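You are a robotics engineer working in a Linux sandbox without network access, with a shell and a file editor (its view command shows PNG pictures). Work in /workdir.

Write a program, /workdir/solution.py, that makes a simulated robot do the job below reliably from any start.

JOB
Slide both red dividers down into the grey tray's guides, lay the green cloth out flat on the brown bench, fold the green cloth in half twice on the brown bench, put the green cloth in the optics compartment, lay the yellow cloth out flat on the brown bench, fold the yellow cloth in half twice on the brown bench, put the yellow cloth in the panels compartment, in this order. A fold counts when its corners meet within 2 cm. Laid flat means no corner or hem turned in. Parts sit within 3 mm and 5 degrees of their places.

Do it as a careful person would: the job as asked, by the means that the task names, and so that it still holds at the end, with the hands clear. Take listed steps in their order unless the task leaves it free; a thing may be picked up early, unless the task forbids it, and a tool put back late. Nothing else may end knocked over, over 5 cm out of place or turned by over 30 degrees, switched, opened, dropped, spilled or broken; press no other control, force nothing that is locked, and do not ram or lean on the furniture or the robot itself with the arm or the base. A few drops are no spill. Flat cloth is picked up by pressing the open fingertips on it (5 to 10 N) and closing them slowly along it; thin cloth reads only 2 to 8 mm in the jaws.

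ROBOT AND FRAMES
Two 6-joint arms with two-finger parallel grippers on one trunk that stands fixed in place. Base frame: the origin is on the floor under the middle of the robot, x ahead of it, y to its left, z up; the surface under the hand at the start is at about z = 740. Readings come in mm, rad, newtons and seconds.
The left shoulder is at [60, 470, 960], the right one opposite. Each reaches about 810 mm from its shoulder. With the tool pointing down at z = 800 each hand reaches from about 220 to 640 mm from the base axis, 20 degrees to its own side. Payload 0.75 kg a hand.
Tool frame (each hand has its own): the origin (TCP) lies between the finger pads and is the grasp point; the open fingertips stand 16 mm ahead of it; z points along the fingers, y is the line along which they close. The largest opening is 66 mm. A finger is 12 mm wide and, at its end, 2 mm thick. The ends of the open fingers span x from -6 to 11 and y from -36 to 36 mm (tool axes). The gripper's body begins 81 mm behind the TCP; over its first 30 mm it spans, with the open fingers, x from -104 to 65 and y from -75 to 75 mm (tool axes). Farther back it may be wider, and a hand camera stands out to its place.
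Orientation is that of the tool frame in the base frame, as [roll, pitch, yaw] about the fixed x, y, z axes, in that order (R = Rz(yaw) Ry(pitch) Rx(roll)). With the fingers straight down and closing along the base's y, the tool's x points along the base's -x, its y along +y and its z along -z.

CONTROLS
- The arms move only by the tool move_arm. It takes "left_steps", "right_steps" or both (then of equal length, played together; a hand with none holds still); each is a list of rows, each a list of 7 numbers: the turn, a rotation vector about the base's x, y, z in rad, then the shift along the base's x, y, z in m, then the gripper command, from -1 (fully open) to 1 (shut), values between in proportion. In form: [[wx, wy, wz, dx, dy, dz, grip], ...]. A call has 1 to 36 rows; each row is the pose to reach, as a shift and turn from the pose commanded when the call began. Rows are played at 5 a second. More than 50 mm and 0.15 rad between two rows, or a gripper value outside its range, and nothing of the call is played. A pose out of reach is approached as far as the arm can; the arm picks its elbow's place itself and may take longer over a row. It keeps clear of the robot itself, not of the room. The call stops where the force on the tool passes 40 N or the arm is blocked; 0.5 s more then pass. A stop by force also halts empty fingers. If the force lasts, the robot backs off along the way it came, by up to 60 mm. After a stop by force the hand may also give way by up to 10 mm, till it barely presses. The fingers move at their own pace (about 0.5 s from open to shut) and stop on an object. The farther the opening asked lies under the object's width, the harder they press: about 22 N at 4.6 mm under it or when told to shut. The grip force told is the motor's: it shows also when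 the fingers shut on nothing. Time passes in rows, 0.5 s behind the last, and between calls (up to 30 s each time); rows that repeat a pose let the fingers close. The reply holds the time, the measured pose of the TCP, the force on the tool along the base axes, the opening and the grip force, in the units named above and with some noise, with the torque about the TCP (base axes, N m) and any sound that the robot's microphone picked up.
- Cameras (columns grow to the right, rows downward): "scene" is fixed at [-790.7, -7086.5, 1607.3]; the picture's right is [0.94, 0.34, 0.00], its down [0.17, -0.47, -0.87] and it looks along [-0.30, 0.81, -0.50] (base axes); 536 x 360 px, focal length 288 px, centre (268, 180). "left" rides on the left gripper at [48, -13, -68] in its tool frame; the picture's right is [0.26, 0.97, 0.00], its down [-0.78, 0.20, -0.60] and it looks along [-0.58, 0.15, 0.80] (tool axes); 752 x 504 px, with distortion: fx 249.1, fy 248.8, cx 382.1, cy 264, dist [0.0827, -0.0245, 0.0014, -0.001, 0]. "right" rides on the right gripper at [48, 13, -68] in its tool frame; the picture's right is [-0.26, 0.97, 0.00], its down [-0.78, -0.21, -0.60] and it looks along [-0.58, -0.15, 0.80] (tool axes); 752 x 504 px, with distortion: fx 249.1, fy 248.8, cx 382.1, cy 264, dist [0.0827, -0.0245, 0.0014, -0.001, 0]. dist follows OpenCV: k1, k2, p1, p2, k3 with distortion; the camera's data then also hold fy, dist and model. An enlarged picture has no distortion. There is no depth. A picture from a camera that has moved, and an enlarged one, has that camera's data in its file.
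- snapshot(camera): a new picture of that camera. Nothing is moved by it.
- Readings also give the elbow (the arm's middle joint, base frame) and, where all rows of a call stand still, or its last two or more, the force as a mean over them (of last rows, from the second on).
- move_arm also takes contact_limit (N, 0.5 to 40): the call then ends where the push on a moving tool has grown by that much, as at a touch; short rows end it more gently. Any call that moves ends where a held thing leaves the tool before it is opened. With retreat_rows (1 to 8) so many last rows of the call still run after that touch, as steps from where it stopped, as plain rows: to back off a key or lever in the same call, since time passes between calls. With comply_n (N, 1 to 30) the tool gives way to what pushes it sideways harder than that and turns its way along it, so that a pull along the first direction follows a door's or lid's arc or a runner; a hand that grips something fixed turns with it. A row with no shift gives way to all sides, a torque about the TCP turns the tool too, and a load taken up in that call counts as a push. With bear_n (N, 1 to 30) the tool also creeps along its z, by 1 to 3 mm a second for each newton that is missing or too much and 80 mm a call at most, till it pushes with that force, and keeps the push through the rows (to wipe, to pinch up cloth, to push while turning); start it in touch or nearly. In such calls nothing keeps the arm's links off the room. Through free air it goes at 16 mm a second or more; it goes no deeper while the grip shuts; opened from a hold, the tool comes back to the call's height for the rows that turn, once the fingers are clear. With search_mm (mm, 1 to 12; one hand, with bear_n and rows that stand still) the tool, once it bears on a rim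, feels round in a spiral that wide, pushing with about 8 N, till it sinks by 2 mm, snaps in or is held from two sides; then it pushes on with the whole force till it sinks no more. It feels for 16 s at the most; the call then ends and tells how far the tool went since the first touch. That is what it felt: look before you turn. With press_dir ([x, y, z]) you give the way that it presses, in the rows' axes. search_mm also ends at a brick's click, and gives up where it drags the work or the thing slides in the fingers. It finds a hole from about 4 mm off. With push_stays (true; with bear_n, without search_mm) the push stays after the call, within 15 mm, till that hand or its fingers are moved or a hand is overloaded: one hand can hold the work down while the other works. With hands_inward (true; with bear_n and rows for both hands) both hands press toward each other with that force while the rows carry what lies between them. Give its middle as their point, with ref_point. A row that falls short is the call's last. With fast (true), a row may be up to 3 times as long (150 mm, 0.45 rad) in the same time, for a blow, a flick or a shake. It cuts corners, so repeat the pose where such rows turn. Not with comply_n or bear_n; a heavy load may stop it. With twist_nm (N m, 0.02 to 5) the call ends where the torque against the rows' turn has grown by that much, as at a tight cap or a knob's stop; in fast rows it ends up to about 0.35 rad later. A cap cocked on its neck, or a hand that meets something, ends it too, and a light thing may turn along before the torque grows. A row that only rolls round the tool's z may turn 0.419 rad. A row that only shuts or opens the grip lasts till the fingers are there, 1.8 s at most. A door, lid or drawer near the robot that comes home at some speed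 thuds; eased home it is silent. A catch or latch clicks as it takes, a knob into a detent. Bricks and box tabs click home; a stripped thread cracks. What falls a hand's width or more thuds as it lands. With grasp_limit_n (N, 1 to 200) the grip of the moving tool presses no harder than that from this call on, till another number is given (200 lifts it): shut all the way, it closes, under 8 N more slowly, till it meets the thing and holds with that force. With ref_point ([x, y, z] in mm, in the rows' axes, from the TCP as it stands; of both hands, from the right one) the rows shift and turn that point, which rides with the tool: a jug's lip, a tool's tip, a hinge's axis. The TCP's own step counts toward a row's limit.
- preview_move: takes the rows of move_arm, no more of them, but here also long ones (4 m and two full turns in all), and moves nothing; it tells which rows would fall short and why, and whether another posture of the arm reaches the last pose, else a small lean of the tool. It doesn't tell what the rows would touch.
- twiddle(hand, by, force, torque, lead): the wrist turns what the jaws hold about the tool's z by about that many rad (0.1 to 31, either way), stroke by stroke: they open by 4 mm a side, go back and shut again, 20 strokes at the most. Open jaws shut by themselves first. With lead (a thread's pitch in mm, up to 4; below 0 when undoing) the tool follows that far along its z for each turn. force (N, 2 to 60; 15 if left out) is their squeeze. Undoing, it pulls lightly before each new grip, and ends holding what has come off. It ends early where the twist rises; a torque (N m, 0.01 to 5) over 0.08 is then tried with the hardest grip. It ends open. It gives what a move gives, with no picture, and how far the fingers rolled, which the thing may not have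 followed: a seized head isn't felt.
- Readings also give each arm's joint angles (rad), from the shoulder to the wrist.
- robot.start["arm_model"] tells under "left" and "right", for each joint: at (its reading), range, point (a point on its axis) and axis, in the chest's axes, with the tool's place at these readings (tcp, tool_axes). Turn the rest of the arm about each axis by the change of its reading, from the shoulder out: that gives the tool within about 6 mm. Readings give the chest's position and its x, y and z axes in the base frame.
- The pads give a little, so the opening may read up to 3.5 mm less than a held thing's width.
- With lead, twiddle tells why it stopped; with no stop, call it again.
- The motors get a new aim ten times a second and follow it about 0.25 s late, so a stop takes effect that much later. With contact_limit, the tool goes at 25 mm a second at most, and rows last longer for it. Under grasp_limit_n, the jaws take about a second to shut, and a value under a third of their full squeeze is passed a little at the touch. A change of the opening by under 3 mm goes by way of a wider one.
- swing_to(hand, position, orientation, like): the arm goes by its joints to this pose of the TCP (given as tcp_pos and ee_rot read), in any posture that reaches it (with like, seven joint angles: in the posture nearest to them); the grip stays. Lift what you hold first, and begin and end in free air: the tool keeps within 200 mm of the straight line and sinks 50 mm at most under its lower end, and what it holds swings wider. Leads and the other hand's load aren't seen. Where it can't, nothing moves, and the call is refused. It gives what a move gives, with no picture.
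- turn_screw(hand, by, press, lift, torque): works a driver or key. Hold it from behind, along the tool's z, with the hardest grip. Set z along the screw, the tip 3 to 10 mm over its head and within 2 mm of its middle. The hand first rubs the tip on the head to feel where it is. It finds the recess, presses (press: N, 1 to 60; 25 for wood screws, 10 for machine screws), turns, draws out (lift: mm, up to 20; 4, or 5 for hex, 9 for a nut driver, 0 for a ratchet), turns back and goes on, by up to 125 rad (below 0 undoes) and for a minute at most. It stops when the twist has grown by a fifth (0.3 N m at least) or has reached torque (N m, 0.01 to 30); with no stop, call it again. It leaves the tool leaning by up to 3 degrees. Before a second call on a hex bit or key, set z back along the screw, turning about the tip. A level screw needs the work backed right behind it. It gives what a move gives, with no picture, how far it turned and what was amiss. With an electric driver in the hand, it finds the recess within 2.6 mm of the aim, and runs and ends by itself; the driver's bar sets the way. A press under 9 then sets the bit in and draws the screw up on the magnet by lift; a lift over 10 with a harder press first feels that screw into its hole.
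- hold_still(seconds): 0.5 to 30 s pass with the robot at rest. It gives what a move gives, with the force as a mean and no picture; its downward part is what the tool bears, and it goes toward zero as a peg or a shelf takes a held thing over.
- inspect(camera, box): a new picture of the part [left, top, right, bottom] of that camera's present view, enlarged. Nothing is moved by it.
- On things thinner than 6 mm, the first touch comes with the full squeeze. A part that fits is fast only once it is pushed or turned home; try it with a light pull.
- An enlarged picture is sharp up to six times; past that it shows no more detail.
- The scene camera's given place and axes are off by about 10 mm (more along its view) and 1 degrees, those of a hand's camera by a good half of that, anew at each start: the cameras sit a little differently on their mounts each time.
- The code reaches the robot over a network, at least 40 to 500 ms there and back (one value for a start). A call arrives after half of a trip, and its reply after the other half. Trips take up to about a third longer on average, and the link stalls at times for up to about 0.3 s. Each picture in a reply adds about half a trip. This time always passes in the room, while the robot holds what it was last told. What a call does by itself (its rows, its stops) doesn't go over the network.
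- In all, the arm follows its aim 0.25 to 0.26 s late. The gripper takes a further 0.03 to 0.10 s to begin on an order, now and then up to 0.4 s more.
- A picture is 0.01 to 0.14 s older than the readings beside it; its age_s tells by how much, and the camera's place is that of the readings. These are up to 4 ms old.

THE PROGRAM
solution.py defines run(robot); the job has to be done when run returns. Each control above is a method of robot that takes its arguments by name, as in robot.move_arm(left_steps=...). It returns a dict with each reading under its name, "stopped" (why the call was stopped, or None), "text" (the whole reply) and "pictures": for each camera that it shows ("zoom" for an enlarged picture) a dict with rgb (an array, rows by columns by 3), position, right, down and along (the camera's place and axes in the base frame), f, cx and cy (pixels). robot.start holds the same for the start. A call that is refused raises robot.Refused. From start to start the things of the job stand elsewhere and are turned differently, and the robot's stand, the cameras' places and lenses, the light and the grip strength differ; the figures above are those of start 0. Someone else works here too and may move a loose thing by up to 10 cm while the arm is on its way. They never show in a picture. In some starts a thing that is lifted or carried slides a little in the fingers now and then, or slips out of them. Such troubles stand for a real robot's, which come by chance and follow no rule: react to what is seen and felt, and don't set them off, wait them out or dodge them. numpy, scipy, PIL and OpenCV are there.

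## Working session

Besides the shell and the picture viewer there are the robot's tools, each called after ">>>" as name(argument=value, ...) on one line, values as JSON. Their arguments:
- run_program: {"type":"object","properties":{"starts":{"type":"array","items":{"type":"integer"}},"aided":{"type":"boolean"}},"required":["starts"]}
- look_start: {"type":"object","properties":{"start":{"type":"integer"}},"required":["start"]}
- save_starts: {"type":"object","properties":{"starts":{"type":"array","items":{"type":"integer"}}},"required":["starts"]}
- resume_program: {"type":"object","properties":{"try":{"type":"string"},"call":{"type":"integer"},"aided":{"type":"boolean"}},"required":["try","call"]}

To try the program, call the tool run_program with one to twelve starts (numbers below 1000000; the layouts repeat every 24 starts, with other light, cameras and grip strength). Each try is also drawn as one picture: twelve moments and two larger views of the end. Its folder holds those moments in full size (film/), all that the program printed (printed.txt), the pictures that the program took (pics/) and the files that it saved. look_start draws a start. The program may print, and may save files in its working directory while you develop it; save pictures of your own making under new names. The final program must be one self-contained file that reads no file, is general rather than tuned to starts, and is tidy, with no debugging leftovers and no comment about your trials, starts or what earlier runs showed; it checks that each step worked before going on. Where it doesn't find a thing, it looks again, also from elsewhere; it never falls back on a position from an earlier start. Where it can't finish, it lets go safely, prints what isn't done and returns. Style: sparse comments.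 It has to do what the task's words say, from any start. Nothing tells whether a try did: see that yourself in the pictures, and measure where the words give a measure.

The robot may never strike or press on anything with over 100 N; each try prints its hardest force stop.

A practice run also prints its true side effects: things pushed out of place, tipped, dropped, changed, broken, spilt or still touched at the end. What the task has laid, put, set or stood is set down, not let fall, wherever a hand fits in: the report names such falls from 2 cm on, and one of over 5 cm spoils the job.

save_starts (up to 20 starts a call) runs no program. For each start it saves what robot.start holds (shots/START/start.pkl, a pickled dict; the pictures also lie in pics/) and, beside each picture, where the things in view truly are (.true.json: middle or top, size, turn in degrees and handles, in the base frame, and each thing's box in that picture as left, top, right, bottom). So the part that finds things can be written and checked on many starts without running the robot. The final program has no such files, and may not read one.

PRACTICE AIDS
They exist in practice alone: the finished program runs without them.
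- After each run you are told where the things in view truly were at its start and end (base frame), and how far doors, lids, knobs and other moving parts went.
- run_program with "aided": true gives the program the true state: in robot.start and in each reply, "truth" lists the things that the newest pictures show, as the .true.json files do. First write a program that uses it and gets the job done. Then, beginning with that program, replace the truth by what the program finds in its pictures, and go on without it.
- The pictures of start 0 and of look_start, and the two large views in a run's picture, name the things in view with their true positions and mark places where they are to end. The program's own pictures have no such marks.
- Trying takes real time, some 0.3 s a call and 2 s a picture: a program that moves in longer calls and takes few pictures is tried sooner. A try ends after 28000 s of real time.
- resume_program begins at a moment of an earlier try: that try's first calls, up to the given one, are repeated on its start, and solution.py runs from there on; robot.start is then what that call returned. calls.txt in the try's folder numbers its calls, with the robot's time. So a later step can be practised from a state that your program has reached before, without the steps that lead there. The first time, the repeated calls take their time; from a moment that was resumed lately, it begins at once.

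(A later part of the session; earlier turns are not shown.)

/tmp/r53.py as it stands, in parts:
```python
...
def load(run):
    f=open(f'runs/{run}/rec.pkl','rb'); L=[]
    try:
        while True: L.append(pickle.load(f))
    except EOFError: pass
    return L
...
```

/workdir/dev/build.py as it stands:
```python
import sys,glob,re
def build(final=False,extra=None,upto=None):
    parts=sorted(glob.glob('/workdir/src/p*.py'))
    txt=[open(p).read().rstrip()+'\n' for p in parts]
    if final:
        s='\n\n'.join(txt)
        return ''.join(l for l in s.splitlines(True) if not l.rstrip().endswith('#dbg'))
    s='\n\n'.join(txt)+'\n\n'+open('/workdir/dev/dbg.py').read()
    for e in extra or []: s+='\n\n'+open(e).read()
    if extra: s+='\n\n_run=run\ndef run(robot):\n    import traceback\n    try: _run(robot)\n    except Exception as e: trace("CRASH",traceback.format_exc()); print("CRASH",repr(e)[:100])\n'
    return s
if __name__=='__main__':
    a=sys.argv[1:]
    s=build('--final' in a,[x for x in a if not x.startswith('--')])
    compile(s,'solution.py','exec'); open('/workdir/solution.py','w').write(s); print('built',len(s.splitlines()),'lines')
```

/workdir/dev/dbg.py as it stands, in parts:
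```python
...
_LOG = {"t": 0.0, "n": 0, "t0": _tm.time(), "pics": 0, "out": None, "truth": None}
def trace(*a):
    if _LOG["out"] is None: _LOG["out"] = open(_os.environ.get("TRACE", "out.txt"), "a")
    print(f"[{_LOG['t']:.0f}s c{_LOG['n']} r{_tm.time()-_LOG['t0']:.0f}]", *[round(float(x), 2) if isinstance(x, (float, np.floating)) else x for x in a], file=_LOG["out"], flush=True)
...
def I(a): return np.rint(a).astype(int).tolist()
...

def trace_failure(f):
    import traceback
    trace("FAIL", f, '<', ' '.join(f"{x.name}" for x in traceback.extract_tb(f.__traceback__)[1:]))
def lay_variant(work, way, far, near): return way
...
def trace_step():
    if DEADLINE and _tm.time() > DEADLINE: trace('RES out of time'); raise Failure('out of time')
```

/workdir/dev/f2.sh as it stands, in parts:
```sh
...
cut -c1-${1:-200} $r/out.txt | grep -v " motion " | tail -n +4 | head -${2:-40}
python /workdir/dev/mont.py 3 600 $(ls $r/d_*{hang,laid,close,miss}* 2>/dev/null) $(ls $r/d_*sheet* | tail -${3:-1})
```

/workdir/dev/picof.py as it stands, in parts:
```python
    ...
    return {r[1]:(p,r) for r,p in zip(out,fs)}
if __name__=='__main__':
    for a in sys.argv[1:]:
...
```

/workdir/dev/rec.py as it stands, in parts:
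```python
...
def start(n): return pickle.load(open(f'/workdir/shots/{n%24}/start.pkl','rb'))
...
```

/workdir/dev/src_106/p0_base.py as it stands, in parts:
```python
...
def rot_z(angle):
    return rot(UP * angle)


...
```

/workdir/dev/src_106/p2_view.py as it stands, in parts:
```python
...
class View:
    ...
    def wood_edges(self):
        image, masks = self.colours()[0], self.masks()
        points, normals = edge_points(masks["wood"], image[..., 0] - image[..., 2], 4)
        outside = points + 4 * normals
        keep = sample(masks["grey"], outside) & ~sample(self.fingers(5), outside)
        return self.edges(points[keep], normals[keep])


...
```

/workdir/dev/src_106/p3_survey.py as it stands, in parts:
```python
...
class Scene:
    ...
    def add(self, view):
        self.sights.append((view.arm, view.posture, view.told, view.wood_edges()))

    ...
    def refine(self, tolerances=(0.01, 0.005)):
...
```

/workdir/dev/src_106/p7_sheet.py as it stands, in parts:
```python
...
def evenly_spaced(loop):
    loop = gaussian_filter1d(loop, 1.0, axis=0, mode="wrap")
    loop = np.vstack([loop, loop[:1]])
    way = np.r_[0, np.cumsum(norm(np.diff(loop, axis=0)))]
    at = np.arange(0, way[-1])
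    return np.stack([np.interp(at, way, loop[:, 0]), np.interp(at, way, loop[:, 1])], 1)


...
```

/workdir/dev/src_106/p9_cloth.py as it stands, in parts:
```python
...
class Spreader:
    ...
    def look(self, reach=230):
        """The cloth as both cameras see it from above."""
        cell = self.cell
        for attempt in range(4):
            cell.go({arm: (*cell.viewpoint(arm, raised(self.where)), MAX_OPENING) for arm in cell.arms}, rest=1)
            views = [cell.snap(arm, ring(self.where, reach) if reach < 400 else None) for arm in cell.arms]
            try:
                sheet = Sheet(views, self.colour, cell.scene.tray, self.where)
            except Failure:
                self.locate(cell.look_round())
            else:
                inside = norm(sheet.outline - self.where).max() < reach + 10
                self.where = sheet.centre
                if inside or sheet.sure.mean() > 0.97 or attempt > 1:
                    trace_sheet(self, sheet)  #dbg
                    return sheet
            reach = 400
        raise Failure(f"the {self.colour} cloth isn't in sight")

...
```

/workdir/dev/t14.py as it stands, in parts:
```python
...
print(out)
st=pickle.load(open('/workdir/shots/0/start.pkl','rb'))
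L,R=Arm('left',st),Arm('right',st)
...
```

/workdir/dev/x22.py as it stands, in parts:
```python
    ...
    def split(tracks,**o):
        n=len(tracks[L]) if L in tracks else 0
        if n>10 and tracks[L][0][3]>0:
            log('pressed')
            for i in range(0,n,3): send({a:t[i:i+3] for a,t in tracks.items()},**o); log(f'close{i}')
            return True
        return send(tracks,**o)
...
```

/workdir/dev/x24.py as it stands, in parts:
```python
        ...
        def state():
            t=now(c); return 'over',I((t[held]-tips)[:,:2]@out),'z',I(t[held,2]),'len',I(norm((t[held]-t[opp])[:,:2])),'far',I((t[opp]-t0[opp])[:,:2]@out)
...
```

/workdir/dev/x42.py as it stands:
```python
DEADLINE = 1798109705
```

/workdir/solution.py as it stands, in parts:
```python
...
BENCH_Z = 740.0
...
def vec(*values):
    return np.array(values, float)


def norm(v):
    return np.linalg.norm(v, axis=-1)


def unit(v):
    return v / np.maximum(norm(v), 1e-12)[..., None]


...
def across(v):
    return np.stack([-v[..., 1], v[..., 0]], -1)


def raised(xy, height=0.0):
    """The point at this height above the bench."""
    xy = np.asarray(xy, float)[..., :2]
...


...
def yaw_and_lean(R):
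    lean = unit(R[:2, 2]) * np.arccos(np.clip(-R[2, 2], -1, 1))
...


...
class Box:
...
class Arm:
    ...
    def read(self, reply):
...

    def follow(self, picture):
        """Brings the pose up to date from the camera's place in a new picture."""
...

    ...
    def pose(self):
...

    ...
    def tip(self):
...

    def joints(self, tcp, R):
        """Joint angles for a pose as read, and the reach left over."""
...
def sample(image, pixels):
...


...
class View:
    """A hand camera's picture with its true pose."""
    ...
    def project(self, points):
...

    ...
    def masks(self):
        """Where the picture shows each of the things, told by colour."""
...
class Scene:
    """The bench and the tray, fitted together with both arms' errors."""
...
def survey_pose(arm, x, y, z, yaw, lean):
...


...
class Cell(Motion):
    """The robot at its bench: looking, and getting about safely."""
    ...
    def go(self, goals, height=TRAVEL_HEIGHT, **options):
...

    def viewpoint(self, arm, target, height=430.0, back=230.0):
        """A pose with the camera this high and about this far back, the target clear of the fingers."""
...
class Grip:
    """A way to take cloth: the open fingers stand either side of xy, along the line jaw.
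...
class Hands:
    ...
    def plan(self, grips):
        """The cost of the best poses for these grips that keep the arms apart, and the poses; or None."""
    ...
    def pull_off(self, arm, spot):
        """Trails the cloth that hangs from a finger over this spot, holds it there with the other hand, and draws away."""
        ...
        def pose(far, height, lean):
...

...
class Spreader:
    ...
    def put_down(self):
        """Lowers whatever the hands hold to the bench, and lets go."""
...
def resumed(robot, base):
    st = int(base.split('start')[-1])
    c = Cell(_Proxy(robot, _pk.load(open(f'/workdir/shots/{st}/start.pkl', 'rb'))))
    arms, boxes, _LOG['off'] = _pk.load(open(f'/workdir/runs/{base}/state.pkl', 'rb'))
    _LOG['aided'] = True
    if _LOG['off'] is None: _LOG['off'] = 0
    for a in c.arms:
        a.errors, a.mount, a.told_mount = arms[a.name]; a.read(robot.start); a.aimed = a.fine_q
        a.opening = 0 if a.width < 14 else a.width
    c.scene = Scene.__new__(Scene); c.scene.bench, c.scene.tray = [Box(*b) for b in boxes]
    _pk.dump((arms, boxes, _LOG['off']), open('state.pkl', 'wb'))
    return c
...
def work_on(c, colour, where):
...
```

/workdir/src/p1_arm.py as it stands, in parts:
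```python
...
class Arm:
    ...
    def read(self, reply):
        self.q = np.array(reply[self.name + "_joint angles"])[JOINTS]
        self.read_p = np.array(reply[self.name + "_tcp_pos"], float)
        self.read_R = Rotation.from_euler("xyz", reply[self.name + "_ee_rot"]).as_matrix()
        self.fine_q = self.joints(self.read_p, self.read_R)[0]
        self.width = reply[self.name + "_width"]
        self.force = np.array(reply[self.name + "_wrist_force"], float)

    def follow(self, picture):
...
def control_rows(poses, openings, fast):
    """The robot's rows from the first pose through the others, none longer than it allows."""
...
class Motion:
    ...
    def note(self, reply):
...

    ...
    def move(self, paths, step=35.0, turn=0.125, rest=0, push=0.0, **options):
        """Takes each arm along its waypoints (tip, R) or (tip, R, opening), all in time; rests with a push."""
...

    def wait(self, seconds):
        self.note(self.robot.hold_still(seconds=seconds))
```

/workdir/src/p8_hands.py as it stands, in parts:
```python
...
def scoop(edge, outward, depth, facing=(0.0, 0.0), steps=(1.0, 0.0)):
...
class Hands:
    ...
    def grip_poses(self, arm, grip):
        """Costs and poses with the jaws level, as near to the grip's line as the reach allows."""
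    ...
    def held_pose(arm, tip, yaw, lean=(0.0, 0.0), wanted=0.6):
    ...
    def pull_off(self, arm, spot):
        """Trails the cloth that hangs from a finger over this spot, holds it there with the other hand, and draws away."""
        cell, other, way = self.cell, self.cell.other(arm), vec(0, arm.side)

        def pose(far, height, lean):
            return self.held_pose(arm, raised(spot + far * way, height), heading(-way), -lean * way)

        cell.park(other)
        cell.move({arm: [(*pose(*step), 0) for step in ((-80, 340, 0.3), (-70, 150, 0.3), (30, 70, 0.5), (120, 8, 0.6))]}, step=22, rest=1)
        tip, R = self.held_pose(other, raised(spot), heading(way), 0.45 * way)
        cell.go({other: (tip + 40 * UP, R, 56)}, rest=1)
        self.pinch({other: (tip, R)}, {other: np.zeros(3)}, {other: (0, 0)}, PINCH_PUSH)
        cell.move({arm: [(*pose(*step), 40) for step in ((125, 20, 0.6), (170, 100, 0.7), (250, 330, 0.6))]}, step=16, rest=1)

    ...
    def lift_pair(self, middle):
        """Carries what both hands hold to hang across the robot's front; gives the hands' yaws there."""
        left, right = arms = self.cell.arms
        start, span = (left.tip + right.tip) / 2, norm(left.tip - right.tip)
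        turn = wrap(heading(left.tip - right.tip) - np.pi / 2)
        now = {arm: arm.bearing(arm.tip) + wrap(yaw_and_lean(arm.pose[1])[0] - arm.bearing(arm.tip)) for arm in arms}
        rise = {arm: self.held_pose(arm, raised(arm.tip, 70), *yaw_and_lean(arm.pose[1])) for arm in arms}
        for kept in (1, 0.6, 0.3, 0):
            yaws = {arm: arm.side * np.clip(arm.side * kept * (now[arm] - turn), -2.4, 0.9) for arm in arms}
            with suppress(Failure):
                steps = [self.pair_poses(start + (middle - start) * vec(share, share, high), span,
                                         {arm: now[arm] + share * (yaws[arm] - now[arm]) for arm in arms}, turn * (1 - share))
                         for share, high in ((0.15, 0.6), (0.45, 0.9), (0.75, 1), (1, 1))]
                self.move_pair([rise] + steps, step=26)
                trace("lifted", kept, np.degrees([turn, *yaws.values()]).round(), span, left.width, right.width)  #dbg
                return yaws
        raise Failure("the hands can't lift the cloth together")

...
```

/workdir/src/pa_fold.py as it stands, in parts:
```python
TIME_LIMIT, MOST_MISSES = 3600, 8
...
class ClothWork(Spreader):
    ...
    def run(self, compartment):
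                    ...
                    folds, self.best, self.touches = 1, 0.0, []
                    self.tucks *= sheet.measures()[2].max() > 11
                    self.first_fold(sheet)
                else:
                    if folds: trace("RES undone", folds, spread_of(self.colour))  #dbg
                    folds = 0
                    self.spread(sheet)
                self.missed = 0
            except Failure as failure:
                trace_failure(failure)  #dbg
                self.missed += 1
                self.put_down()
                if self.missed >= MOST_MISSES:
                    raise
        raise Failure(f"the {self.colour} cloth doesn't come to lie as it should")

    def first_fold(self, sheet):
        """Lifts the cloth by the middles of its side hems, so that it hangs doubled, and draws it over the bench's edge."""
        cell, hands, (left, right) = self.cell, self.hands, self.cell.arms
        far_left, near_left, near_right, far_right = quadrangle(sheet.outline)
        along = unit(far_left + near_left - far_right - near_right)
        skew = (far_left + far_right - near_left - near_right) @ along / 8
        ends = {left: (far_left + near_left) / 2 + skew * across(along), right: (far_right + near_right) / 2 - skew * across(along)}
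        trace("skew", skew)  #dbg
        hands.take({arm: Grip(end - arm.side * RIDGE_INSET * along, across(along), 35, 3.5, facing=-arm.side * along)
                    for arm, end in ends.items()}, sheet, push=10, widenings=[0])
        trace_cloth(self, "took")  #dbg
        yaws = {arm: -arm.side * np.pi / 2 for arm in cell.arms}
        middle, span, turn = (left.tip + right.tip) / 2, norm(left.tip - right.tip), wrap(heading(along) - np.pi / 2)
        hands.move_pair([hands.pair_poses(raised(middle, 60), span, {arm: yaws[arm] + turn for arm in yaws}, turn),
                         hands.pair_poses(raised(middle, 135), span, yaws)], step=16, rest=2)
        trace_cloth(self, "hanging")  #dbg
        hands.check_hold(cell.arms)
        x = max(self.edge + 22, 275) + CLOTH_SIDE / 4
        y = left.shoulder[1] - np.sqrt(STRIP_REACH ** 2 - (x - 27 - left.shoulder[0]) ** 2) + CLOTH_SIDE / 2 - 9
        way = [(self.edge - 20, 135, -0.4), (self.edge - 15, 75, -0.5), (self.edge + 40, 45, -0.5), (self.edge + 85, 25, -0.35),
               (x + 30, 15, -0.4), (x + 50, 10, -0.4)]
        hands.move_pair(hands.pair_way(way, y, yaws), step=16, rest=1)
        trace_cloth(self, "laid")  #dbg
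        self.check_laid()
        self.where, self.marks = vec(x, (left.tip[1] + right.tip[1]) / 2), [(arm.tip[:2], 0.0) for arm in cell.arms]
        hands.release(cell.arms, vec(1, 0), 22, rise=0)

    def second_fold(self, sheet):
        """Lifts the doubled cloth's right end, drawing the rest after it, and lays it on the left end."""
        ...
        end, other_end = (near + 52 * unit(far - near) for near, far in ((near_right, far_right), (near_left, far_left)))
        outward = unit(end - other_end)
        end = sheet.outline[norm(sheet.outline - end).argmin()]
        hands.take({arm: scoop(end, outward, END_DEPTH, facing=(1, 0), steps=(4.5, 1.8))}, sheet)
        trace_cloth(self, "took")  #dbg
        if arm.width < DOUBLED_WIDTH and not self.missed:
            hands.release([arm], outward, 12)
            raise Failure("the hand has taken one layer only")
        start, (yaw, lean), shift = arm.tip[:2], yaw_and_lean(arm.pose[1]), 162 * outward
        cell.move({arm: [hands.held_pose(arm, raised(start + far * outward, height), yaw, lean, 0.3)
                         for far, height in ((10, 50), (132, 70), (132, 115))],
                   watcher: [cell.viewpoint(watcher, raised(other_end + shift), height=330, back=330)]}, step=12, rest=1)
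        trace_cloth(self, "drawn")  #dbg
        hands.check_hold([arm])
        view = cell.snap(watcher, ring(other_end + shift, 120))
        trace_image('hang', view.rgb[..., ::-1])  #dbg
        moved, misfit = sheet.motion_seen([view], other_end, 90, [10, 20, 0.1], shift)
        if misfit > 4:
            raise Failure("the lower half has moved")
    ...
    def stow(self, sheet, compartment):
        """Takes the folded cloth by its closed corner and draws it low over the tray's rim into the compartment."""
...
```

```bash
cd /workdir; cat > t30.py <<'E'
import os,pickle,glob,sys
os.environ['TRACE']='/dev/null'
import solution as S
from solution import *
S._rec=lambda *a: None
class Rb: start=pickle.load(open('shots/0/start.pkl','rb'))
def mock(run):
    c=Cell(Rb); arms,boxes,_=pickle.load(open(run+'/state.pkl','rb'))
    for a in c.arms: a.errors=arms[a.name][0]
    c.scene=Scene.__new__(Scene); c.scene.bench,c.scene.tray=[Box(*b) for b in boxes]
    c.log=[]
    def send(tracks,**o):
        for a,t in tracks.items():
            for r in t:
                q,sp=a.joints(r[0],r[1]); c.log.append((a.name,sp,np.minimum(q-a.limits[:,0],a.limits[:,1]-q).min(),q[4]))
            a.read_p,a.read_R,a.opening,a.push=t[-1]; a.q=a.fine_q=a.joints(a.read_p,a.read_R)[0]; a.width=max(a.opening,2.0)
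        return True
    c.send=send
    return c
def worst(c):
    L=np.array([x[1:] for x in c.log]); c.log=[]; return L.min(0).round(2).tolist()
if __name__=='__main__':
  for run in sorted(glob.glob('runs/106_*')):
    c=mock(run); w=work_on(c,'green',(415,0)); h=w.hands; out=[run[-2:],int(w.edge),int(c.scene.tray.centre[1])]
    for arm in c.arms:
        try:
            c.go({a:(*c.viewpoint(a,raised((400,50))),66) for a in c.arms}); c.log=[]
            c.go({arm: survey_pose(arm, 520, 330, BENCH_Z + 360, 0, 0.9)})
            w.where=vec(w.edge/2+250,40); h.pull_off(arm,w.where); out.append(worst(c)); w.put_down()
        except Failure as f: out.append(str(f))
    for corner in ((460,-16),(475,-5),(490,10),(420,-45)):
        o=unit(vec(1,-1)); p=h.plan({c.right:Grip(vec(*corner)-15*o,across(o),42,3.5)})
        out.append(p and (int(np.degrees(yaw_and_lean(p[1][c.right][1])[0])),round(float(norm(yaw_and_lean(p[1][c.right][1])[1])),2)))
    print(*out)
E
python t30.py 2>&1 | tail -20
cat > t31.py <<'E'
from t30 import *
import json,re
# finger test on recorded pictures
run='runs/106_start57'; c=mock(run); arms,_,_=pickle.load(open(run+'/state.pkl','rb'))
for n in (853,870,873,876,889,892,854,871,810,811,819,825,827,844,862):
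    f=glob.glob(f'{run}/pics/{n}_*.png')[0]; name=f.split('_')[-1][:-4]; im=cv2.imread(f)[...,::-1]; J=json.load(open(f[:-3]+'json'))
    a=c.left if name=='left' else c.right; a.errors,a.mount,a.told_mount=arms[name]; a.width=65.9
    P=dict(rgb=im,position=np.array(J['position']),right=np.array(J['right']),down=np.array(J['down']),along=np.array(J['along']),f=J['f'],fy=J['fy'],cx=J['cx'],cy=J['cy'],dist=J['dist']) if 'right' in J else print(J)
    a.follow(P); a.q=a.fine_q; v=View(P,a); tip,R=a.pose
    px=v.project(tip+np.outer([.5,-.5],R[:,1])*a.width); d=cv2.distanceTransform((~v.masks()['yellow']).astype(np.uint8),cv2.DIST_L2,3)
    print(n,name,px.round(),sample(d,px))
E
python t31.py 2>&1 | tail -32
```

```text
49 236 -412 [39.89, 0.32, 0.53] [25.37, 0.35, 0.51] (89, 0.45) (89, 0.6) None (135, 0.3)
53 290 -361 [28.21, 0.36, 0.52] [26.83, 0.4, 0.56] (89, 0.45) (89, 0.6) None (135, 0.3)
56 228 -414 [35.02, 0.31, 0.5] [16.71, 0.3, 0.47] (89, 0.45) (89, 0.6) None (135, 0.3)
57 274 -353 [35.64, 0.35, 0.51] [34.72, 0.38, 0.49] (89, 0.45) (89, 0.6) None (135, 0.3)
59 234 -508 [37.22, 0.31, 0.51] [16.93, 0.3, 0.51] (89, 0.45) (89, 0.6) None (135, 0.3)
60 235 -307 [32.8, 0.31, 0.57] [22.22, 0.33, 0.5] (89, 0.45) (89, 0.6) None (135, 0.3)
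62 290 -361 [26.69, 0.34, 0.52] [21.39, 0.37, 0.56] (89, 0.45) (89, 0.6) None (135, 0.3)
63 235 -409 [30.3, 0.32, 0.53] [22.95, 0.34, 0.52] (89, 0.45) (89, 0.6) None (135, 0.3)
65 231 -306 [39.39, 0.34, 0.55] [29.15, 0.37, 0.49] (89, 0.45) (89, 0.6) None (135, 0.3)
66 237 -312 [30.24, 0.31, 0.56] [19.53, 0.31, 0.52] (89, 0.45) (89, 0.6) None (135, 0.3)
67 283 -363 [30.02, 0.31, 0.48] [21.34, 0.29, 0.51] (89, 0.45) (89, 0.6) None (135, 0.3)
68 235 -311 [30.88, 0.33, 0.55] [26.28, 0.35, 0.49] (89, 0.45) (89, 0.6) None (135, 0.3)
853 left [[464. 229.]
 [299. 189.]] [ 9.84 95.61]
870 left [[464. 229.]
 [299. 189.]] [ 0.   37.53]
873 left [[464. 229.]
 [299. 189.]] [ 0.95 82.58]
876 left [[464. 229.]
 [299. 189.]] [ 0.   45.91]
889 left [[464. 229.]
 [299. 189.]] [ 0.   81.82]
892 left [[464. 229.]
 [299. 189.]] [ 0.   81.82]
854 right [[476. 193.]
 [300. 238.]] [ 26.81 150.55]
871 right [[476. 193.]
 [300. 238.]] [3.4e+38 3.4e+38]
810 left [[464. 229.]
 [299. 189.]] [ 2.32 51.57]
811 right [[476. 193.]
 [300. 238.]] [62.9  0. ]
819 left [[464. 229.]
 [299. 189.]] [ 0.   89.64]
825 left [[464. 229.]
 [299. 189.]] [ 0.   89.23]
827 right [[476. 193.]
 [300. 238.]] [75.44 50.66]
844 right [[476. 193.]
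 [300. 238.]] [ 43.4  110.45]
862 right [[476. 193.]
 [300. 238.]] [78.84 73.54]
```

```bash
cd /workdir; cat > t32.py <<'E'
from t30 import *
c=mock('runs/106_start53'); w=work_on(c,'green',(415,0)); h=w.hands; o=unit(vec(1,-1))
for y in (-10,-20,-30,-40,-50,-60):
    out=[]
    for x in (420,430,440,450,460,470):
        p=h.grip_poses(c.right,Grip(vec(x,y)-15*o,across(o),42,3.5))
        out.append(p and (int(np.degrees(yaw_and_lean(p[0][2])[0])),round(float(norm(yaw_and_lean(p[0][2])[1])),2)))
    print(y,out)
for y in (-85,-100,-115,-130):
    print(y,[yaw_and_lean(h.held_pose(c.left,raised((368,y),z),0.0,vec(0,.13),0.3)[1])[1].round(2) for z in (70,115)])
E
python t32.py; for r in runs/106_*; do grep -B3 "RES F2" $r/out.txt | grep look | sed -e 's/.*\] \[\[/[[/' | head -3; grep -A8 "RES F2" $r/out.txt | grep "took \[('r'" | cut -d']' -f2; done | tr '\n' ' ' | sed 's/, /,/g'
```

```text
-10 [(104, 0.3), (-75, 0.3), (104, 0.45), (89, 0.45), (89, 0.45), (89, 0.45)]
-20 [(-60, 0.3), (104, 0.3), (104, 0.3), (104, 0.45), (89, 0.45), (89, 0.45)]
-30 [(119, 0.3), (-60, 0.3), (104, 0.3), (104, 0.3), (104, 0.45), (89, 0.45)]
-40 [(119, 0.3), (119, 0.3), (-60, 0.3), (104, 0.3), (104, 0.3), (104, 0.45)]
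-50 [(135, 0.3), (135, 0.15), (119, 0.3), (104, 0.3), (104, 0.3), (-75, 0.3)]
-60 [(135, 0.3), (135, 0.3), (135, 0.15), (119, 0.3), (104, 0.3), (104, 0.3)]
-85 [array([ 0.19, -0.22]), array([ 0.19, -0.22])]
-100 [array([ 0.24, -0.31]), array([ 0.24, -0.31])]
-115 [array([ 0.26, -0.36]), array([ 0.26, -0.36])]
-130 [array([ 0.3 , -0.45]), array([ 0.27, -0.4 ])]
[[386,92],[262,90],[266,-44],[402,-36]] [[391,100],[253,84],[270,-45],[400,-27]]  took [('r',2.0,138,0.3)  took [('r',1.8,142,0.15) [[450,112],[318,105],[327,-29],[460,-16]] [[450,112],[319,105],[326,-28],[460,-15]] [[453,113],[319,109],[324,-22],[456,-20]]  took [('r',2.2,29,0.3)  took [('r',3.8,44,0.3) [[418,104],[288,98],[292,-37],[424,-27]]  took [('r',2.3,-57,0.3) [[420,104],[291,98],[293,-31],[426,-26]]  took [('r',1.8,107,0.3) [[416,85],[288,77],[293,-57],[427,-45]] [[420,88],[289,85],[289,-44],[422,-45]]  took [('r',2.1,124,0.3)  took [('r',2.1,135,0.15) [[461,110],[334,110],[328,-20],[465,-22]] [[462,110],[334,110],[328,-20],[465,-21]]  took [('r',2.6,44,0.3) [[404,91],[270,86],[272,-47],[404,-31]] [[399,88],[267,85],[271,-53],[405,-41]]  took [('r',4.1,138,0.15)  took [('r',2.0,137,0.3) [[412,84],[284,77],[291,-56],[427,-46]] [[402,86],[274,84],[275,-51],[409,-42]]  took [('r',2.4,124,0.3)  took [('r',2.4,136,0.3) [[433,97],[304,99],[300,-33],[431,-32]] [[432,105],[303,104],[304,-32],[438,-24]]  took [('r',12.5,119,0.3)  took [('r',1.7,106,0.3) [[413,91],[281,86],[286,-43],[417,-36]] [[402,85],[268,84],[268,-50],[401,-45]]  took [('r',2.0,123,0.3)  took [('r',2.0,135,0.3) 
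```

```bash
cd /workdir; python - <<'E'
def sub(f,a,b):
    s=open(f).read(); assert s.count(a)==1,(f,a,s.count(a)); open(f,'w').write(s.replace(a,b))
f='src/pa_fold.py'
sub(f,'x = max(self.edge + 22, 275)','x = max(self.edge + 16, 275)')
sub(f,'''        start, (yaw, lean), shift = arm.tip[:2], yaw_and_lean(arm.pose[1]), 162 * outward
''','''        # The farther from the robot the cloth lies, the nearer to the right hand it has to end.
        draw = np.interp(end[0], [330, 360], [130, 150])
        start, (yaw, lean), shift = arm.tip[:2], yaw_and_lean(arm.pose[1]), (draw + 30) * outward
''')
sub(f,'((10, 50), (132, 70), (132, 115))','((10, 50), (draw, 70), (draw, 115))')
sub('dev/dbg.py','if DEADLINE and _tm.time() > DEADLINE','if DEADLINE and _tm.time() - _LOG["t0"] > DEADLINE')
E
echo "DEADLINE = 4500" > dev/x42.py; python dev/build.py --final; python - <<'E'
import ast,re,collections
s=open('/workdir/solution.py').read(); t=ast.parse(s)
names=collections.Counter(re.findall(r'[A-Za-z_]\w*',s))
for n in ast.walk(t):
    if isinstance(n,(ast.FunctionDef,ast.ClassDef)) and names[n.name]<2: print('unused def',n.name)
    if isinstance(n,ast.Name) and isinstance(n.ctx,ast.Store) and names[n.id]<2: print('unused var',n.id,n.lineno)
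    if isinstance(n,ast.Attribute) and isinstance(n.ctx,ast.Store) and names[n.attr]<2: print('unused attr',n.attr,n.lineno)
for f in ast.walk(t):
    if isinstance(f,ast.FunctionDef):
        st={n.id for n in ast.walk(f) if isinstance(n,ast.Name) and isinstance(n.ctx,ast.Store)}|{a.arg for a in f.args.args}
        ld={n.id for n in ast.walk(f) if isinstance(n,ast.Name) and isinstance(n.ctx,ast.Load)}|{n.target.id for n in ast.walk(f) if isinstance(n,ast.AugAssign) and isinstance(n.target,ast.Name)}
        u=st-ld-{'_','self'}
        if u: print(f.name,u)
for h in ast.walk(t):
    if isinstance(h,ast.ExceptHandler) and h.name and not any(isinstance(n,ast.Name) and n.id==h.name for n in ast.walk(h)): print('unused as',h.lineno)
print([ (i+1,len(l)) for i,l in enumerate(s.splitlines()) if len(l)>135]); print(re.findall('trace|truth|dbg',s))
E
cat src/p3_survey.py | head -140
```

```text
built 2308 lines
unused def wait
unused attr force 197
unused as 1221
unused as 2165
[(1708, 138), (1721, 139), (1733, 137), (1762, 137), (1800, 136), (2004, 136), (2010, 138)]
[]
# Tip position (y to the arm's own side), yaw from the arm's bearing toward its side, outward lean.
SURVEY_POSES = [(330, 250, 1050, 0.5, -0.3), (330, 420, 1000, -1.3, -0.1), (480, 330, 900, -1.7, 0.25),
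                (560, 200, 900, -0.6, 0.45), (520, 170, 960, 1.3, 0.3), (400, 150, 880, 2.2, 0.0),
                (340, 170, 900, -0.7, 0.0), (430, 300, 980, 1.7, -0.1), (330, 250, 1040, -0.4, -0.25)]


def fit_mount(arm, views):
    """Finds where the camera sits on the hand, from the outline of the open fingers."""
    brightness = np.percentile([view.colours()[3] for view in views], 75, axis=0).astype(np.float32)
    dark = opened(brightness < 0.55 * np.median(brightness[60:200, 250:500]), 1)
    edges = views[0].edges(*edge_points(dark, -brightness, 1))
    segments = finger_segments(np.median([view.width for view in views]))
    p0, R0 = arm.told_mount

    def mount(x):
        return p0 + x[:3], R0 @ rot(x[3:])

    best = (0, None)
    for depth in (0, -10, 10):
        x = np.r_[R0[:, 2] * depth, 0, 0, 0]
        for tolerance in (0.15, 0.1, 0.06, 0.03, 0.015, 0.007):
            rays, which = edges.match(segments, *mount(x), tolerance)
            x = robust_fit(lambda y: edge_misses(rays, which, segments, *mount(y)), x, [6, 6, 9] + [0.008] * 3,
                           tolerance / 5, weight=evened(which))
        support = np.minimum(np.bincount(edges.match(segments, *mount(x), 0.004)[1], minlength=6), 40)
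        if support.sum() > best[0] and (support > 5).sum() >= 5:
            best = support.sum(), x
    if best[1] is None:
        raise Failure(f"the {arm.name} camera doesn't show its fingers")
    arm.mount = mount(best[1])
    arm.errors[15:] = np.r_[R0.T @ best[1][:3], best[1][3:]]
    trace("mount", arm.name, best)  #dbg


def woodiness(plan, views, height, kinds):
    """From 1 where a cell shows these kinds to -1 where it shows grey; nearer views count more."""
    wood, grey = np.zeros((2,) + plan.xy.shape[:2])
    for view in views:
        masks, laid = view.masks(), plan.lookup(view, height)
        weight = (300 / norm(raised(plan.xy) - view.p)) ** 4
        wood += weight * laid(np.any([masks[kind] for kind in kinds], axis=0))
        grey += weight * laid(masks["grey"])
    return (wood - grey) / (wood + grey + 1e-9)


class Scene:
    """The bench and the tray, fitted together with both arms' errors."""

    def __init__(self, arms, views):
        self.arms, self.sights = arms, []
        for arm in arms:
            fit_mount(arm, [view for view in views if view.arm is arm])
        self.priors = [np.r_[np.zeros(15), arm.errors[15:]] for arm in arms]
        for view in views:
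            view.place()
            self.add(view)
        self.sketch(views)
        self.refine((0.25, 0.18, 0.12, 0.08, 0.05, 0.03, 0.015, 0.008, 0.005))

    def add(self, view):
        self.sights.append((view.arm, view.posture, view.told, view.wood_edges()))

    def sketch(self, views):
        plan = Plan((550, 0), (600, 1100), 5)
        tops = blobs(opened(woodiness(plan, views, 0, ("wood", "green", "yellow", "red")) > 0, 2), 4000)
        if not tops:
            raise Failure("the bench isn't in sight")
        centre, yaw, half = rectangle(plan.xy[tops[0]])
        self.bench = Box(raised(centre, -15), rot_z(yaw), np.r_[half, 15])
        self.tray = self.sketch_tray(views)

    def sketch_tray(self, views):
        """The tray-sized patch of the bench that shows most grey, with most wood round it."""
        plan = Plan(self.bench.centre, np.ptp(self.bench.corners(), axis=0)[:2] / 2, 6)
        wood = woodiness(plan, views, TRAY_HALF[2], ("wood",)) * (self.bench.clearance(plan.xy) < -15)
        offsets, best = Plan((0, 0), 246, 6).xy, (-np.inf,)
        for yaw in np.arange(-15, 15) * np.pi / 30:
            gap = Box(np.zeros(3), rot_z(yaw), TRAY_HALF).clearance(offsets)
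            score = cv2.filter2D(wood, -1, (gap < 30) - 2.0 * (gap < 0), borderType=cv2.BORDER_CONSTANT)
            if score.max() > best[0]:
                best = score.max(), plan.xy.reshape(-1, 2)[score.argmax()], yaw
        return Box(raised(best[1], TRAY_HALF[2]), rot_z(best[2]), TRAY_HALF)

    def track_tray(self, views, guess=None):
        """Measures the tray anew, as it is loose; tells how far it has moved."""
        sights = [(view.wood_edges().without(self.bench.corners()[self.bench.outline(view.p)], view.p, view.R, 0.015),
                   view.p, view.R) for view in views]
        tray, support = fit_box(guess or self.tray, sights, [30, 30, 0.01, 1e-4, 1e-4, 0.1],
                                (0.3, 0.2, 0.12, 0.06, 0.03, 0.015, 0.008), hollow=True)
        share = support.sum() / max(sum(len(edges.rays) for edges, _, _ in sights), 1)
        moved = norm(tray.corners() - self.tray.corners()).max()
        trace("tray", tray.centre, np.degrees(heading(tray.R[:, 0])), support[support > 0], share, moved, [(t["centre"], t["yaw"]) for t in truth("cloth tray")])  #dbg
        doubtful = share < 0.95 or (support >= 4).sum() < 2
        if doubtful and support.sum() > 25 and moved < (14 if share > 0.6 else 25):
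            return 0.0
        if (support >= 4).sum() < 2 or share < 0.4:
            raise Failure("the tray isn't where it was")
        self.tray = tray
        return moved

    def refine(self, tolerances=(0.01, 0.005)):
        size = len(ERROR_SPREAD)
        for tolerance in tolerances:
            groups, weights = [], []
            for arm in self.arms:
                sights = [sight[1:] for sight in self.sights if sight[0] is arm]
                posture = [np.array(part) for part in zip(*(sight[0] for sight in sights))]
                told = [np.array(part) for part in zip(*(sight[1] for sight in sights))]
                rays, pairs, owners = [], [], []
                for i, (p, R) in enumerate(zip(*arm.true_camera(posture, *told, arm.errors))):
                    outline = np.vstack([self.bench.outline(p), self.tray.outline(p)[:, ::-1] + 8])
                    corners = np.vstack([self.bench.corners(), self.tray.corners()])
                    found, which = sights[i][2].match(corners[outline], p, R, tolerance)
                    rays.append(found)
                    pairs.append(outline[which])
                    owners.append(np.full(len(which), i))
                    weights.append(evened(which, 5))
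                groups.append((arm, posture, told, np.vstack(rays), np.vstack(pairs), np.concatenate(owners)))

            def boxes(x):
                bench = self.bench.moved(np.r_[x[:2], 0], UP * x[2])
                bench.half[:2] += x[3:5]
                return bench, self.tray.moved(np.r_[x[5:7], 0], UP * x[7])

            def residuals(x):
                corners, misses = np.vstack([box.corners() for box in boxes(x[2 * size:])]), []
                for errors, (arm, posture, told, rays, pairs, owners) in zip(np.split(x[:2 * size], 2), groups):
                    p, R = arm.true_camera(posture, *told, errors)
                    planes = unit(np.cross(corners[pairs[:, 0]] - p[owners], corners[pairs[:, 1]] - p[owners]))
                    misses.append((apply(R[owners], rays) * planes).sum(1))
                return np.concatenate(misses)

            x = robust_fit(residuals, np.r_[self.arms[0].errors, self.arms[1].errors, np.zeros(8)],
                           np.r_[ERROR_SPREAD, ERROR_SPREAD, 80, 80, 0.2, 80, 80, 80, 80, 0.2], tolerance / 4,
                           np.r_[self.priors[0], self.priors[1], np.zeros(8)], np.concatenate(weights), steps=2)
            self.misfit = np.median(np.abs(residuals(x)))
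            self.support = sum(len(group[3]) for group in groups) / sum(len(sight[3].rays) for sight in self.sights)
            self.bench, self.tray = boxes(x[2 * size:])
            self.arms[0].errors, self.arms[1].errors = np.split(x[:2 * size], 2)
        trace("scene", self.bench.centre, self.bench.half, heading(self.bench.R[:, 0]), self.tray.centre, heading(self.tray.R[:, 0]), "px", self.misfit * 250, self.support)  #dbg
```

```bash
cd /workdir; python - <<'E'
def sub(f,a,b):
    s=open(f).read(); assert s.count(a)==1,(f,a,s.count(a)); open(f,'w').write(s.replace(a,b))
sub('src/p1_arm.py','''

    def wait(self, seconds):
        self.note(self.robot.hold_still(seconds=seconds))''','')
sub('src/p1_arm.py','''_wrist_force"], float)
''','''_wrist_force"], float)  #dbg
''')
sub('src/p6_insert.py','''            except Failure as failure:
                trace("FAIL", failure)  #dbg
''','''            except Failure:
                trace_failure()  #dbg
''')
sub('src/pa_fold.py','''            except Failure as failure:
                trace_failure(failure)  #dbg
''','''            except Failure:
                trace_failure()  #dbg
''')
sub('dev/dbg.py','''def trace_failure(f):
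    import traceback
''','''def trace_failure(f=None):
    import traceback, sys
    f = f or sys.exc_info()[1]
''')
sub('src/p8_hands.py','''        cell.move({arm: [(*pose(*step), 0) for step in ((-80, 340, 0.3), (-70, 150, 0.3), (30, 70, 0.5), (120, 8, 0.6))]}, step=22, rest=1)
''','''        trail = ((-80, 340, 0.3), (-70, 150, 0.3), (30, 70, 0.5), (120, 8, 0.6))
        cell.move({arm: [(*pose(*step), 0) for step in trail]}, step=22, rest=1)
''')
E
tail -3 src/p1_arm.py; grep -n "\.wait(\|def add\|\.add(\|refine(" src/*.py; python dev/build.py --final; awk 'length>130{print NR": "$0}' solution.py
```

```text
    def set_opening(self, openings, rows=1, **options):
        return self.play({arm: [(arm.read_p, arm.read_R, w, arm.push) for w in np.linspace(arm.opening, goal, rows + 1)[1:]]
                          for arm, goal in openings.items()}, **options)
src/p3_survey.py:56:            self.add(view)
src/p3_survey.py:58:        self.refine((0.25, 0.18, 0.12, 0.08, 0.05, 0.03, 0.015, 0.008, 0.005))
src/p3_survey.py:60:    def add(self, view):
src/p3_survey.py:101:    def refine(self, tolerances=(0.01, 0.005)):
built 2305 lines
1259:                 options += [(cost + abs(along) + 2 * abs(aside) + 8 * aside ** 2, tip, heading(way), along * way + aside * across(way))
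1649:                     poses[arm] = tip + floor * UP - outward * wider / 2, tilt_turn(outward, grips[arm].steps[0], openings[arm]) @ R
1678:                 tracks[arm].append((arm.read_p + share * slides[arm] + (arm.read_R - R) @ TIP, R, (1 - share) * arm.opening, push))
1704:             paths[arm] = [(*self.held_pose(arm, tip + far * outward + up * UP, *yaw_and_lean(R), wanted=0.3), width) for far, up, width in
1730:         cell.move({arm: [(tip + (3 + 5 * norm(R[:2, 2])) * UP, R)] for arm, (tip, R) in poses.items()}, step=5, rest=2, push=SMOOTH_PUSH)
1759:         cell.play({arm: [(arm.read_p + (ways[arm] / 2 + 0.03 * UP) * w, arm.read_R, w, SMOOTH_PUSH) for w in openings] for arm in poses})
1797:                 steps = [self.pair_poses(raised((x, y + aside), height), span, {arm: share * yaws[arm] for arm in yaws}, lean=(lean, 0))
1975:         tips = sorted(self.rated_tips(sheet), key=lambda tip: -tip.trust * norm(tip.xy - sheet.centre) * self.random.uniform(1, 1.3))
2001:         cell.move({arm: [hands.held_pose(arm, raised(arm.tip, 365), arm.bearing(arm.tip)), hands.held_pose(arm, top, arm.bearing(top))],
2007:         cell.move({arm: [hands.held_pose(arm, raised(start + way * min(far, room), height), arm.bearing(start), -0.4 * way * far / length)
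2020:         room = np.min([zone.clearance(grid) for zone in zones] + [norm(grid - other_cloth) - 90, -cell.scene.bench.clearance(grid)], 0)
2175:         ends = {left: (far_left + near_left) / 2 + skew * across(along), right: (far_right + near_right) / 2 - skew * across(along)}
2237:         cell.move({arm: [hands.held_pose(arm, raised(xy, height), yaw, lean * way) for xy, height, lean in path]}, step=10, rest=1)
2247:         return inside.all() and abs(4 * sheet.cover - 1) < 0.2 and max(sheet.measures()[2][1], sheet.recess(1) - 6) < 18 + self.leeway
```

```bash
cd /workdir; python - <<'E'
def sub(f,a,b):
    s=open(f).read(); assert s.count(a)==1,(f,a,s.count(a)); open(f,'w').write(s.replace(a,b))
sub('src/pa_fold.py','''                self.put_down()
                if self.missed >= MOST_MISSES:''','''                with suppress(Failure):
                    self.put_down()
                if self.missed >= MOST_MISSES:''')
sub('src/p3_survey.py','''            self.add(view)
''','''            self.sights.append((view.arm, view.posture, view.told, view.wood_edges()))
''')
sub('src/p3_survey.py','''    def add(self, view):
        self.sights.append((view.arm, view.posture, view.told, view.wood_edges()))

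''','')
sub('src/p3_survey.py','def refine(self, tolerances=(0.01, 0.005)):','def refine(self, tolerances):')
E
python dev/build.py dev/x42.py; cat > t33.py <<'E'
from t30 import *
# control_rows sanity and a dry run of both folds and the stow with a made-up sheet
rows=control_rows([(vec(0,0,0),np.eye(3)),(vec(10,0,0),rot_z(.1)),(vec(20,0,0),rot_z(.26)),(vec(20,0,0),rot_z(.26))],[66,33,0],None); print(np.round(rows,3), type(rows[0][0]))
class Sh:
    def __init__(s,x0,x1,y0,y1):
        s.outline=evenly_spaced(np.vstack([np.linspace(a,b,200) for a,b in zip([(x1,y1),(x0,y1),(x0,y0),(x1,y0)],[(x0,y1),(x0,y0),(x1,y0),(x1,y1)])])); s.d=0
    def motion_seen(s,views,xy,r,spread,shift=(0,0)): return (lambda p:p+np.array(shift)),0.5
class V: rgb=np.zeros((4,4,3),np.uint8)
S.trace_image=lambda *a:None
for run in sorted(glob.glob('runs/106_*')):
    c=mock(run); c.snap=lambda *a:V; c.look_into_tray=lambda:None; w=work_on(c,'green',(415,0)); out=[run[-2:],int(w.edge)]
    try:
        c.go({a:(*c.viewpoint(a,raised((400,50))),66) for a in c.arms}); x,y=w.place
        w.first_fold(Sh(x-131,x+131,y-131,y+131)); out.append(worst(c)); x,y=w.where; out.append(I(w.where))
        c.go({a:(*c.viewpoint(a,raised((x,y))),66) for a in c.arms})
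        sh=Sh(x-63,x+68,y-133,y+131); p=w.hands.grip_poses(c.left,scoop(vec(x-11,y-133),vec(0,-1),26,(1,0),(4.5,1.8)))[0]; out.append(yaw_and_lean(p[2])[1].round(2))
        w.second_fold(sh); out.append(worst(c)); x,y=w.where+5; out.append(I([x+66,y-66]))
        c.go({a:(*c.viewpoint(a,raised((x,y))),66) for a in c.arms})
        p=w.hands.grip_poses(c.right,Grip(vec(x+55,y-55),vec(.707,.707),42,3.5))[0]; out.append(int(np.degrees(yaw_and_lean(p[2])[0])))
        for k in (0,1):
            c.go({a:(*c.viewpoint(a,raised((x,y))),66) for a in c.arms}); w.stow(Sh(x-66,x+66,y-66,y+66),k); out.append(worst(c))
    except Failure as f: out.append(str(f))
    print(*out)
E
python t33.py 2>&1 | tail -18
```

```text
built 2527 lines
[[ 0.    0.    0.1   0.01  0.    0.   -1.  ]
 [ 0.    0.    0.25  0.02  0.    0.    0.  ]
 [ 0.    0.    0.26  0.02  0.    0.    1.  ]] <class 'float'>
49 236 [41.99, 0.27, 0.63] [340, 113] [0. 0.] [18.9, 0.07, 0.46] [414, -43] 135 [44.46, 0.23, 0.48] [44.46, 0.23, 0.72]
53 290 [42.22, 0.29, 0.63] [372, 131] [0. 0.] [20.61, 0.08, 0.56] [445, -45] 104 [58.11, 0.29, 0.63] [53.91, 0.29, 0.5]
56 228 [40.79, 0.24, 0.62] [340, 113] [0. 0.] [14.17, 0.04, 0.46] [414, -43] 135 [41.7, 0.22, 0.4] [41.7, 0.22, 0.64]
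57 274 [42.98, 0.29, 0.64] [356, 122] [0. 0.] [19.33, 0.07, 0.49] [430, -44] 119 [58.82, 0.28, 0.56] [58.82, 0.28, 0.5]
59 234 [40.71, 0.25, 0.63] [340, 113] [0. 0.] [17.08, 0.08, 0.46] [414, -43] 135 [45.94, 0.23, 0.46] [45.94, 0.23, 0.71]
60 235 [41.41, 0.26, 0.67] [340, 113] [0. 0.] [14.05, 0.06, 0.52] [414, -43] 135 [50.19, 0.24, 0.57] [50.19, 0.24, 0.78]
62 290 [42.64, 0.27, 0.63] [372, 131] [0. 0.] [12.7, 0.03, 0.56] [445, -45] 119 [50.65, 0.26, 0.63] [45.66, 0.26, 0.51]
63 235 [41.48, 0.27, 0.66] [340, 113] [0. 0.] [22.85, 0.11, 0.47] [414, -43] 135 [46.27, 0.24, 0.46] [46.27, 0.24, 0.7]
65 231 [43.43, 0.27, 0.66] [340, 113] [0. 0.] [24.66, 0.13, 0.49] [414, -43] 135 [45.2, 0.23, 0.58] [45.2, 0.23, 0.79]
66 237 [42.11, 0.25, 0.68] [340, 113] [0. 0.] [23.27, 0.1, 0.5] [414, -43] 135 [42.76, 0.22, 0.59] [42.76, 0.22, 0.8]
67 283 [42.56, 0.23, 0.68] [365, 126] [0. 0.] [15.99, 0.05, 0.55] [438, -45] 119 [47.57, 0.21, 0.55] [47.57, 0.21, 0.52]
68 235 [42.03, 0.28, 0.67] [340, 113] [0. 0.] [15.95, 0.05, 0.49] [414, -43] 135 [48.65, 0.25, 0.56] [48.65, 0.25, 0.78]
```

```bash
cd /workdir; cat > t34.py <<'E'
from t30 import *
exec(open('t33.py').read().split('class Sh:')[1].split('for run in')[0].join(['class Sh:','']))
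for run in ('runs/106_start62','runs/106_start56'):
    c=mock(run); c.snap=lambda *a:V; w=work_on(c,'green',(415,0)); x,y=(372,131) if w.edge>260 else (340,113)
    c.go({a:(*c.viewpoint(a,raised((x,y))),66) for a in c.arms}); old=c.send
    def send(tr,**o):
        c.log=[]; old(tr,**o); L=np.array([l[1:] for l in c.log if l[0]=='left'])
        if len(L): print(I(c.left.tip),c.left.q.round(2),L.min(0).round(2),L[:,1].argmin(),len(L))
        return True
    c.send=send; w.second_fold(Sh(x-63,x+68,y-133,y+131))
E
python t34.py
```

```text
[361, 7, 770] [ 1.    1.09  0.74 -0.06  1.47  1.07] [17.98  0.13  1.31] 12 14
[361, 7, 752] [ 1.    1.12  0.74 -0.06  1.44  1.07] [22.23  0.1   1.44] 1 3
[361, 7, 743] [ 1.    1.14  0.74 -0.06  1.43  1.07] [22.04  0.09  1.43] 1 4
[361, 24, 742] [ 0.99  1.08  0.86 -0.07  1.38  1.07] [14.72  0.03  1.38] 7 14
[361, 27, 760] [ 0.98  1.02  0.92 -0.06  1.36  1.06] [35.09  0.16  1.36] 0 4
[361, -123, 855] [ 1.1   1.03  0.61 -0.06  1.11  1.18] [12.95  0.19  0.89] 32 34
[361, 65, 755] [ 0.73  0.7   1.77  1.21  0.58 -0.25] [19.36  0.24  0.56] 0 20
[361, 74, 757] [ 0.71  0.68  1.8   1.22  0.58 -0.27] [179.9    0.53   0.58] 0 4
[361, 99, 830] [ 0.66  0.47  1.87  1.02  0.67 -0.07] [189.47   0.55   0.59] 0 11
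[329, -11, 770] [ 1.09  1.08  0.74 -0.14  1.45  1.09] [17.22  0.14  1.28] 12 14
[329, -11, 752] [ 1.09  1.11  0.74 -0.14  1.41  1.1 ] [22.28  0.11  1.41] 1 3
[329, -11, 743] [ 1.09  1.12  0.74 -0.14  1.4   1.1 ] [22.25  0.1   1.4 ] 1 4
[329, 6, 743] [ 1.08  1.06  0.87 -0.15  1.35  1.1 ] [14.64  0.04  1.35] 7 14
[329, 9, 760] [ 1.07  1.    0.93 -0.14  1.33  1.09] [35.95  0.18  1.33] 0 4
[329, -121, 855] [ 1.17  0.96  0.71 -0.14  1.1   1.18] [19.84  0.22  0.99] 28 34
[329, 67, 755] [ 0.79  0.62  1.91  1.22  0.46 -0.35] [28.83  0.31  0.46] 0 21
[329, 76, 757] [ 0.78  0.61  1.93  1.23  0.46 -0.38] [210.62   0.6    0.46] 0 4
[329, 101, 830] [ 0.73  0.38  2.    0.96  0.56 -0.12] [217.86   0.63   0.48] 0 11
```

```bash
cd /workdir; rm -rf dev/src_107; cp -r src dev/src_107; python dev/build.py dev/x42.py; tail -12 solution.py
```

```text
built 2527 lines
def trace_step():
    if DEADLINE and _tm.time() - _LOG["t0"] > DEADLINE: trace('RES out of time'); raise Failure('out of time')


DEADLINE = 4500


_run=run
def run(robot):
    import traceback
    try: _run(robot)
    except Exception as e: trace("CRASH",traceback.format_exc()); print("CRASH",repr(e)[:100])
```

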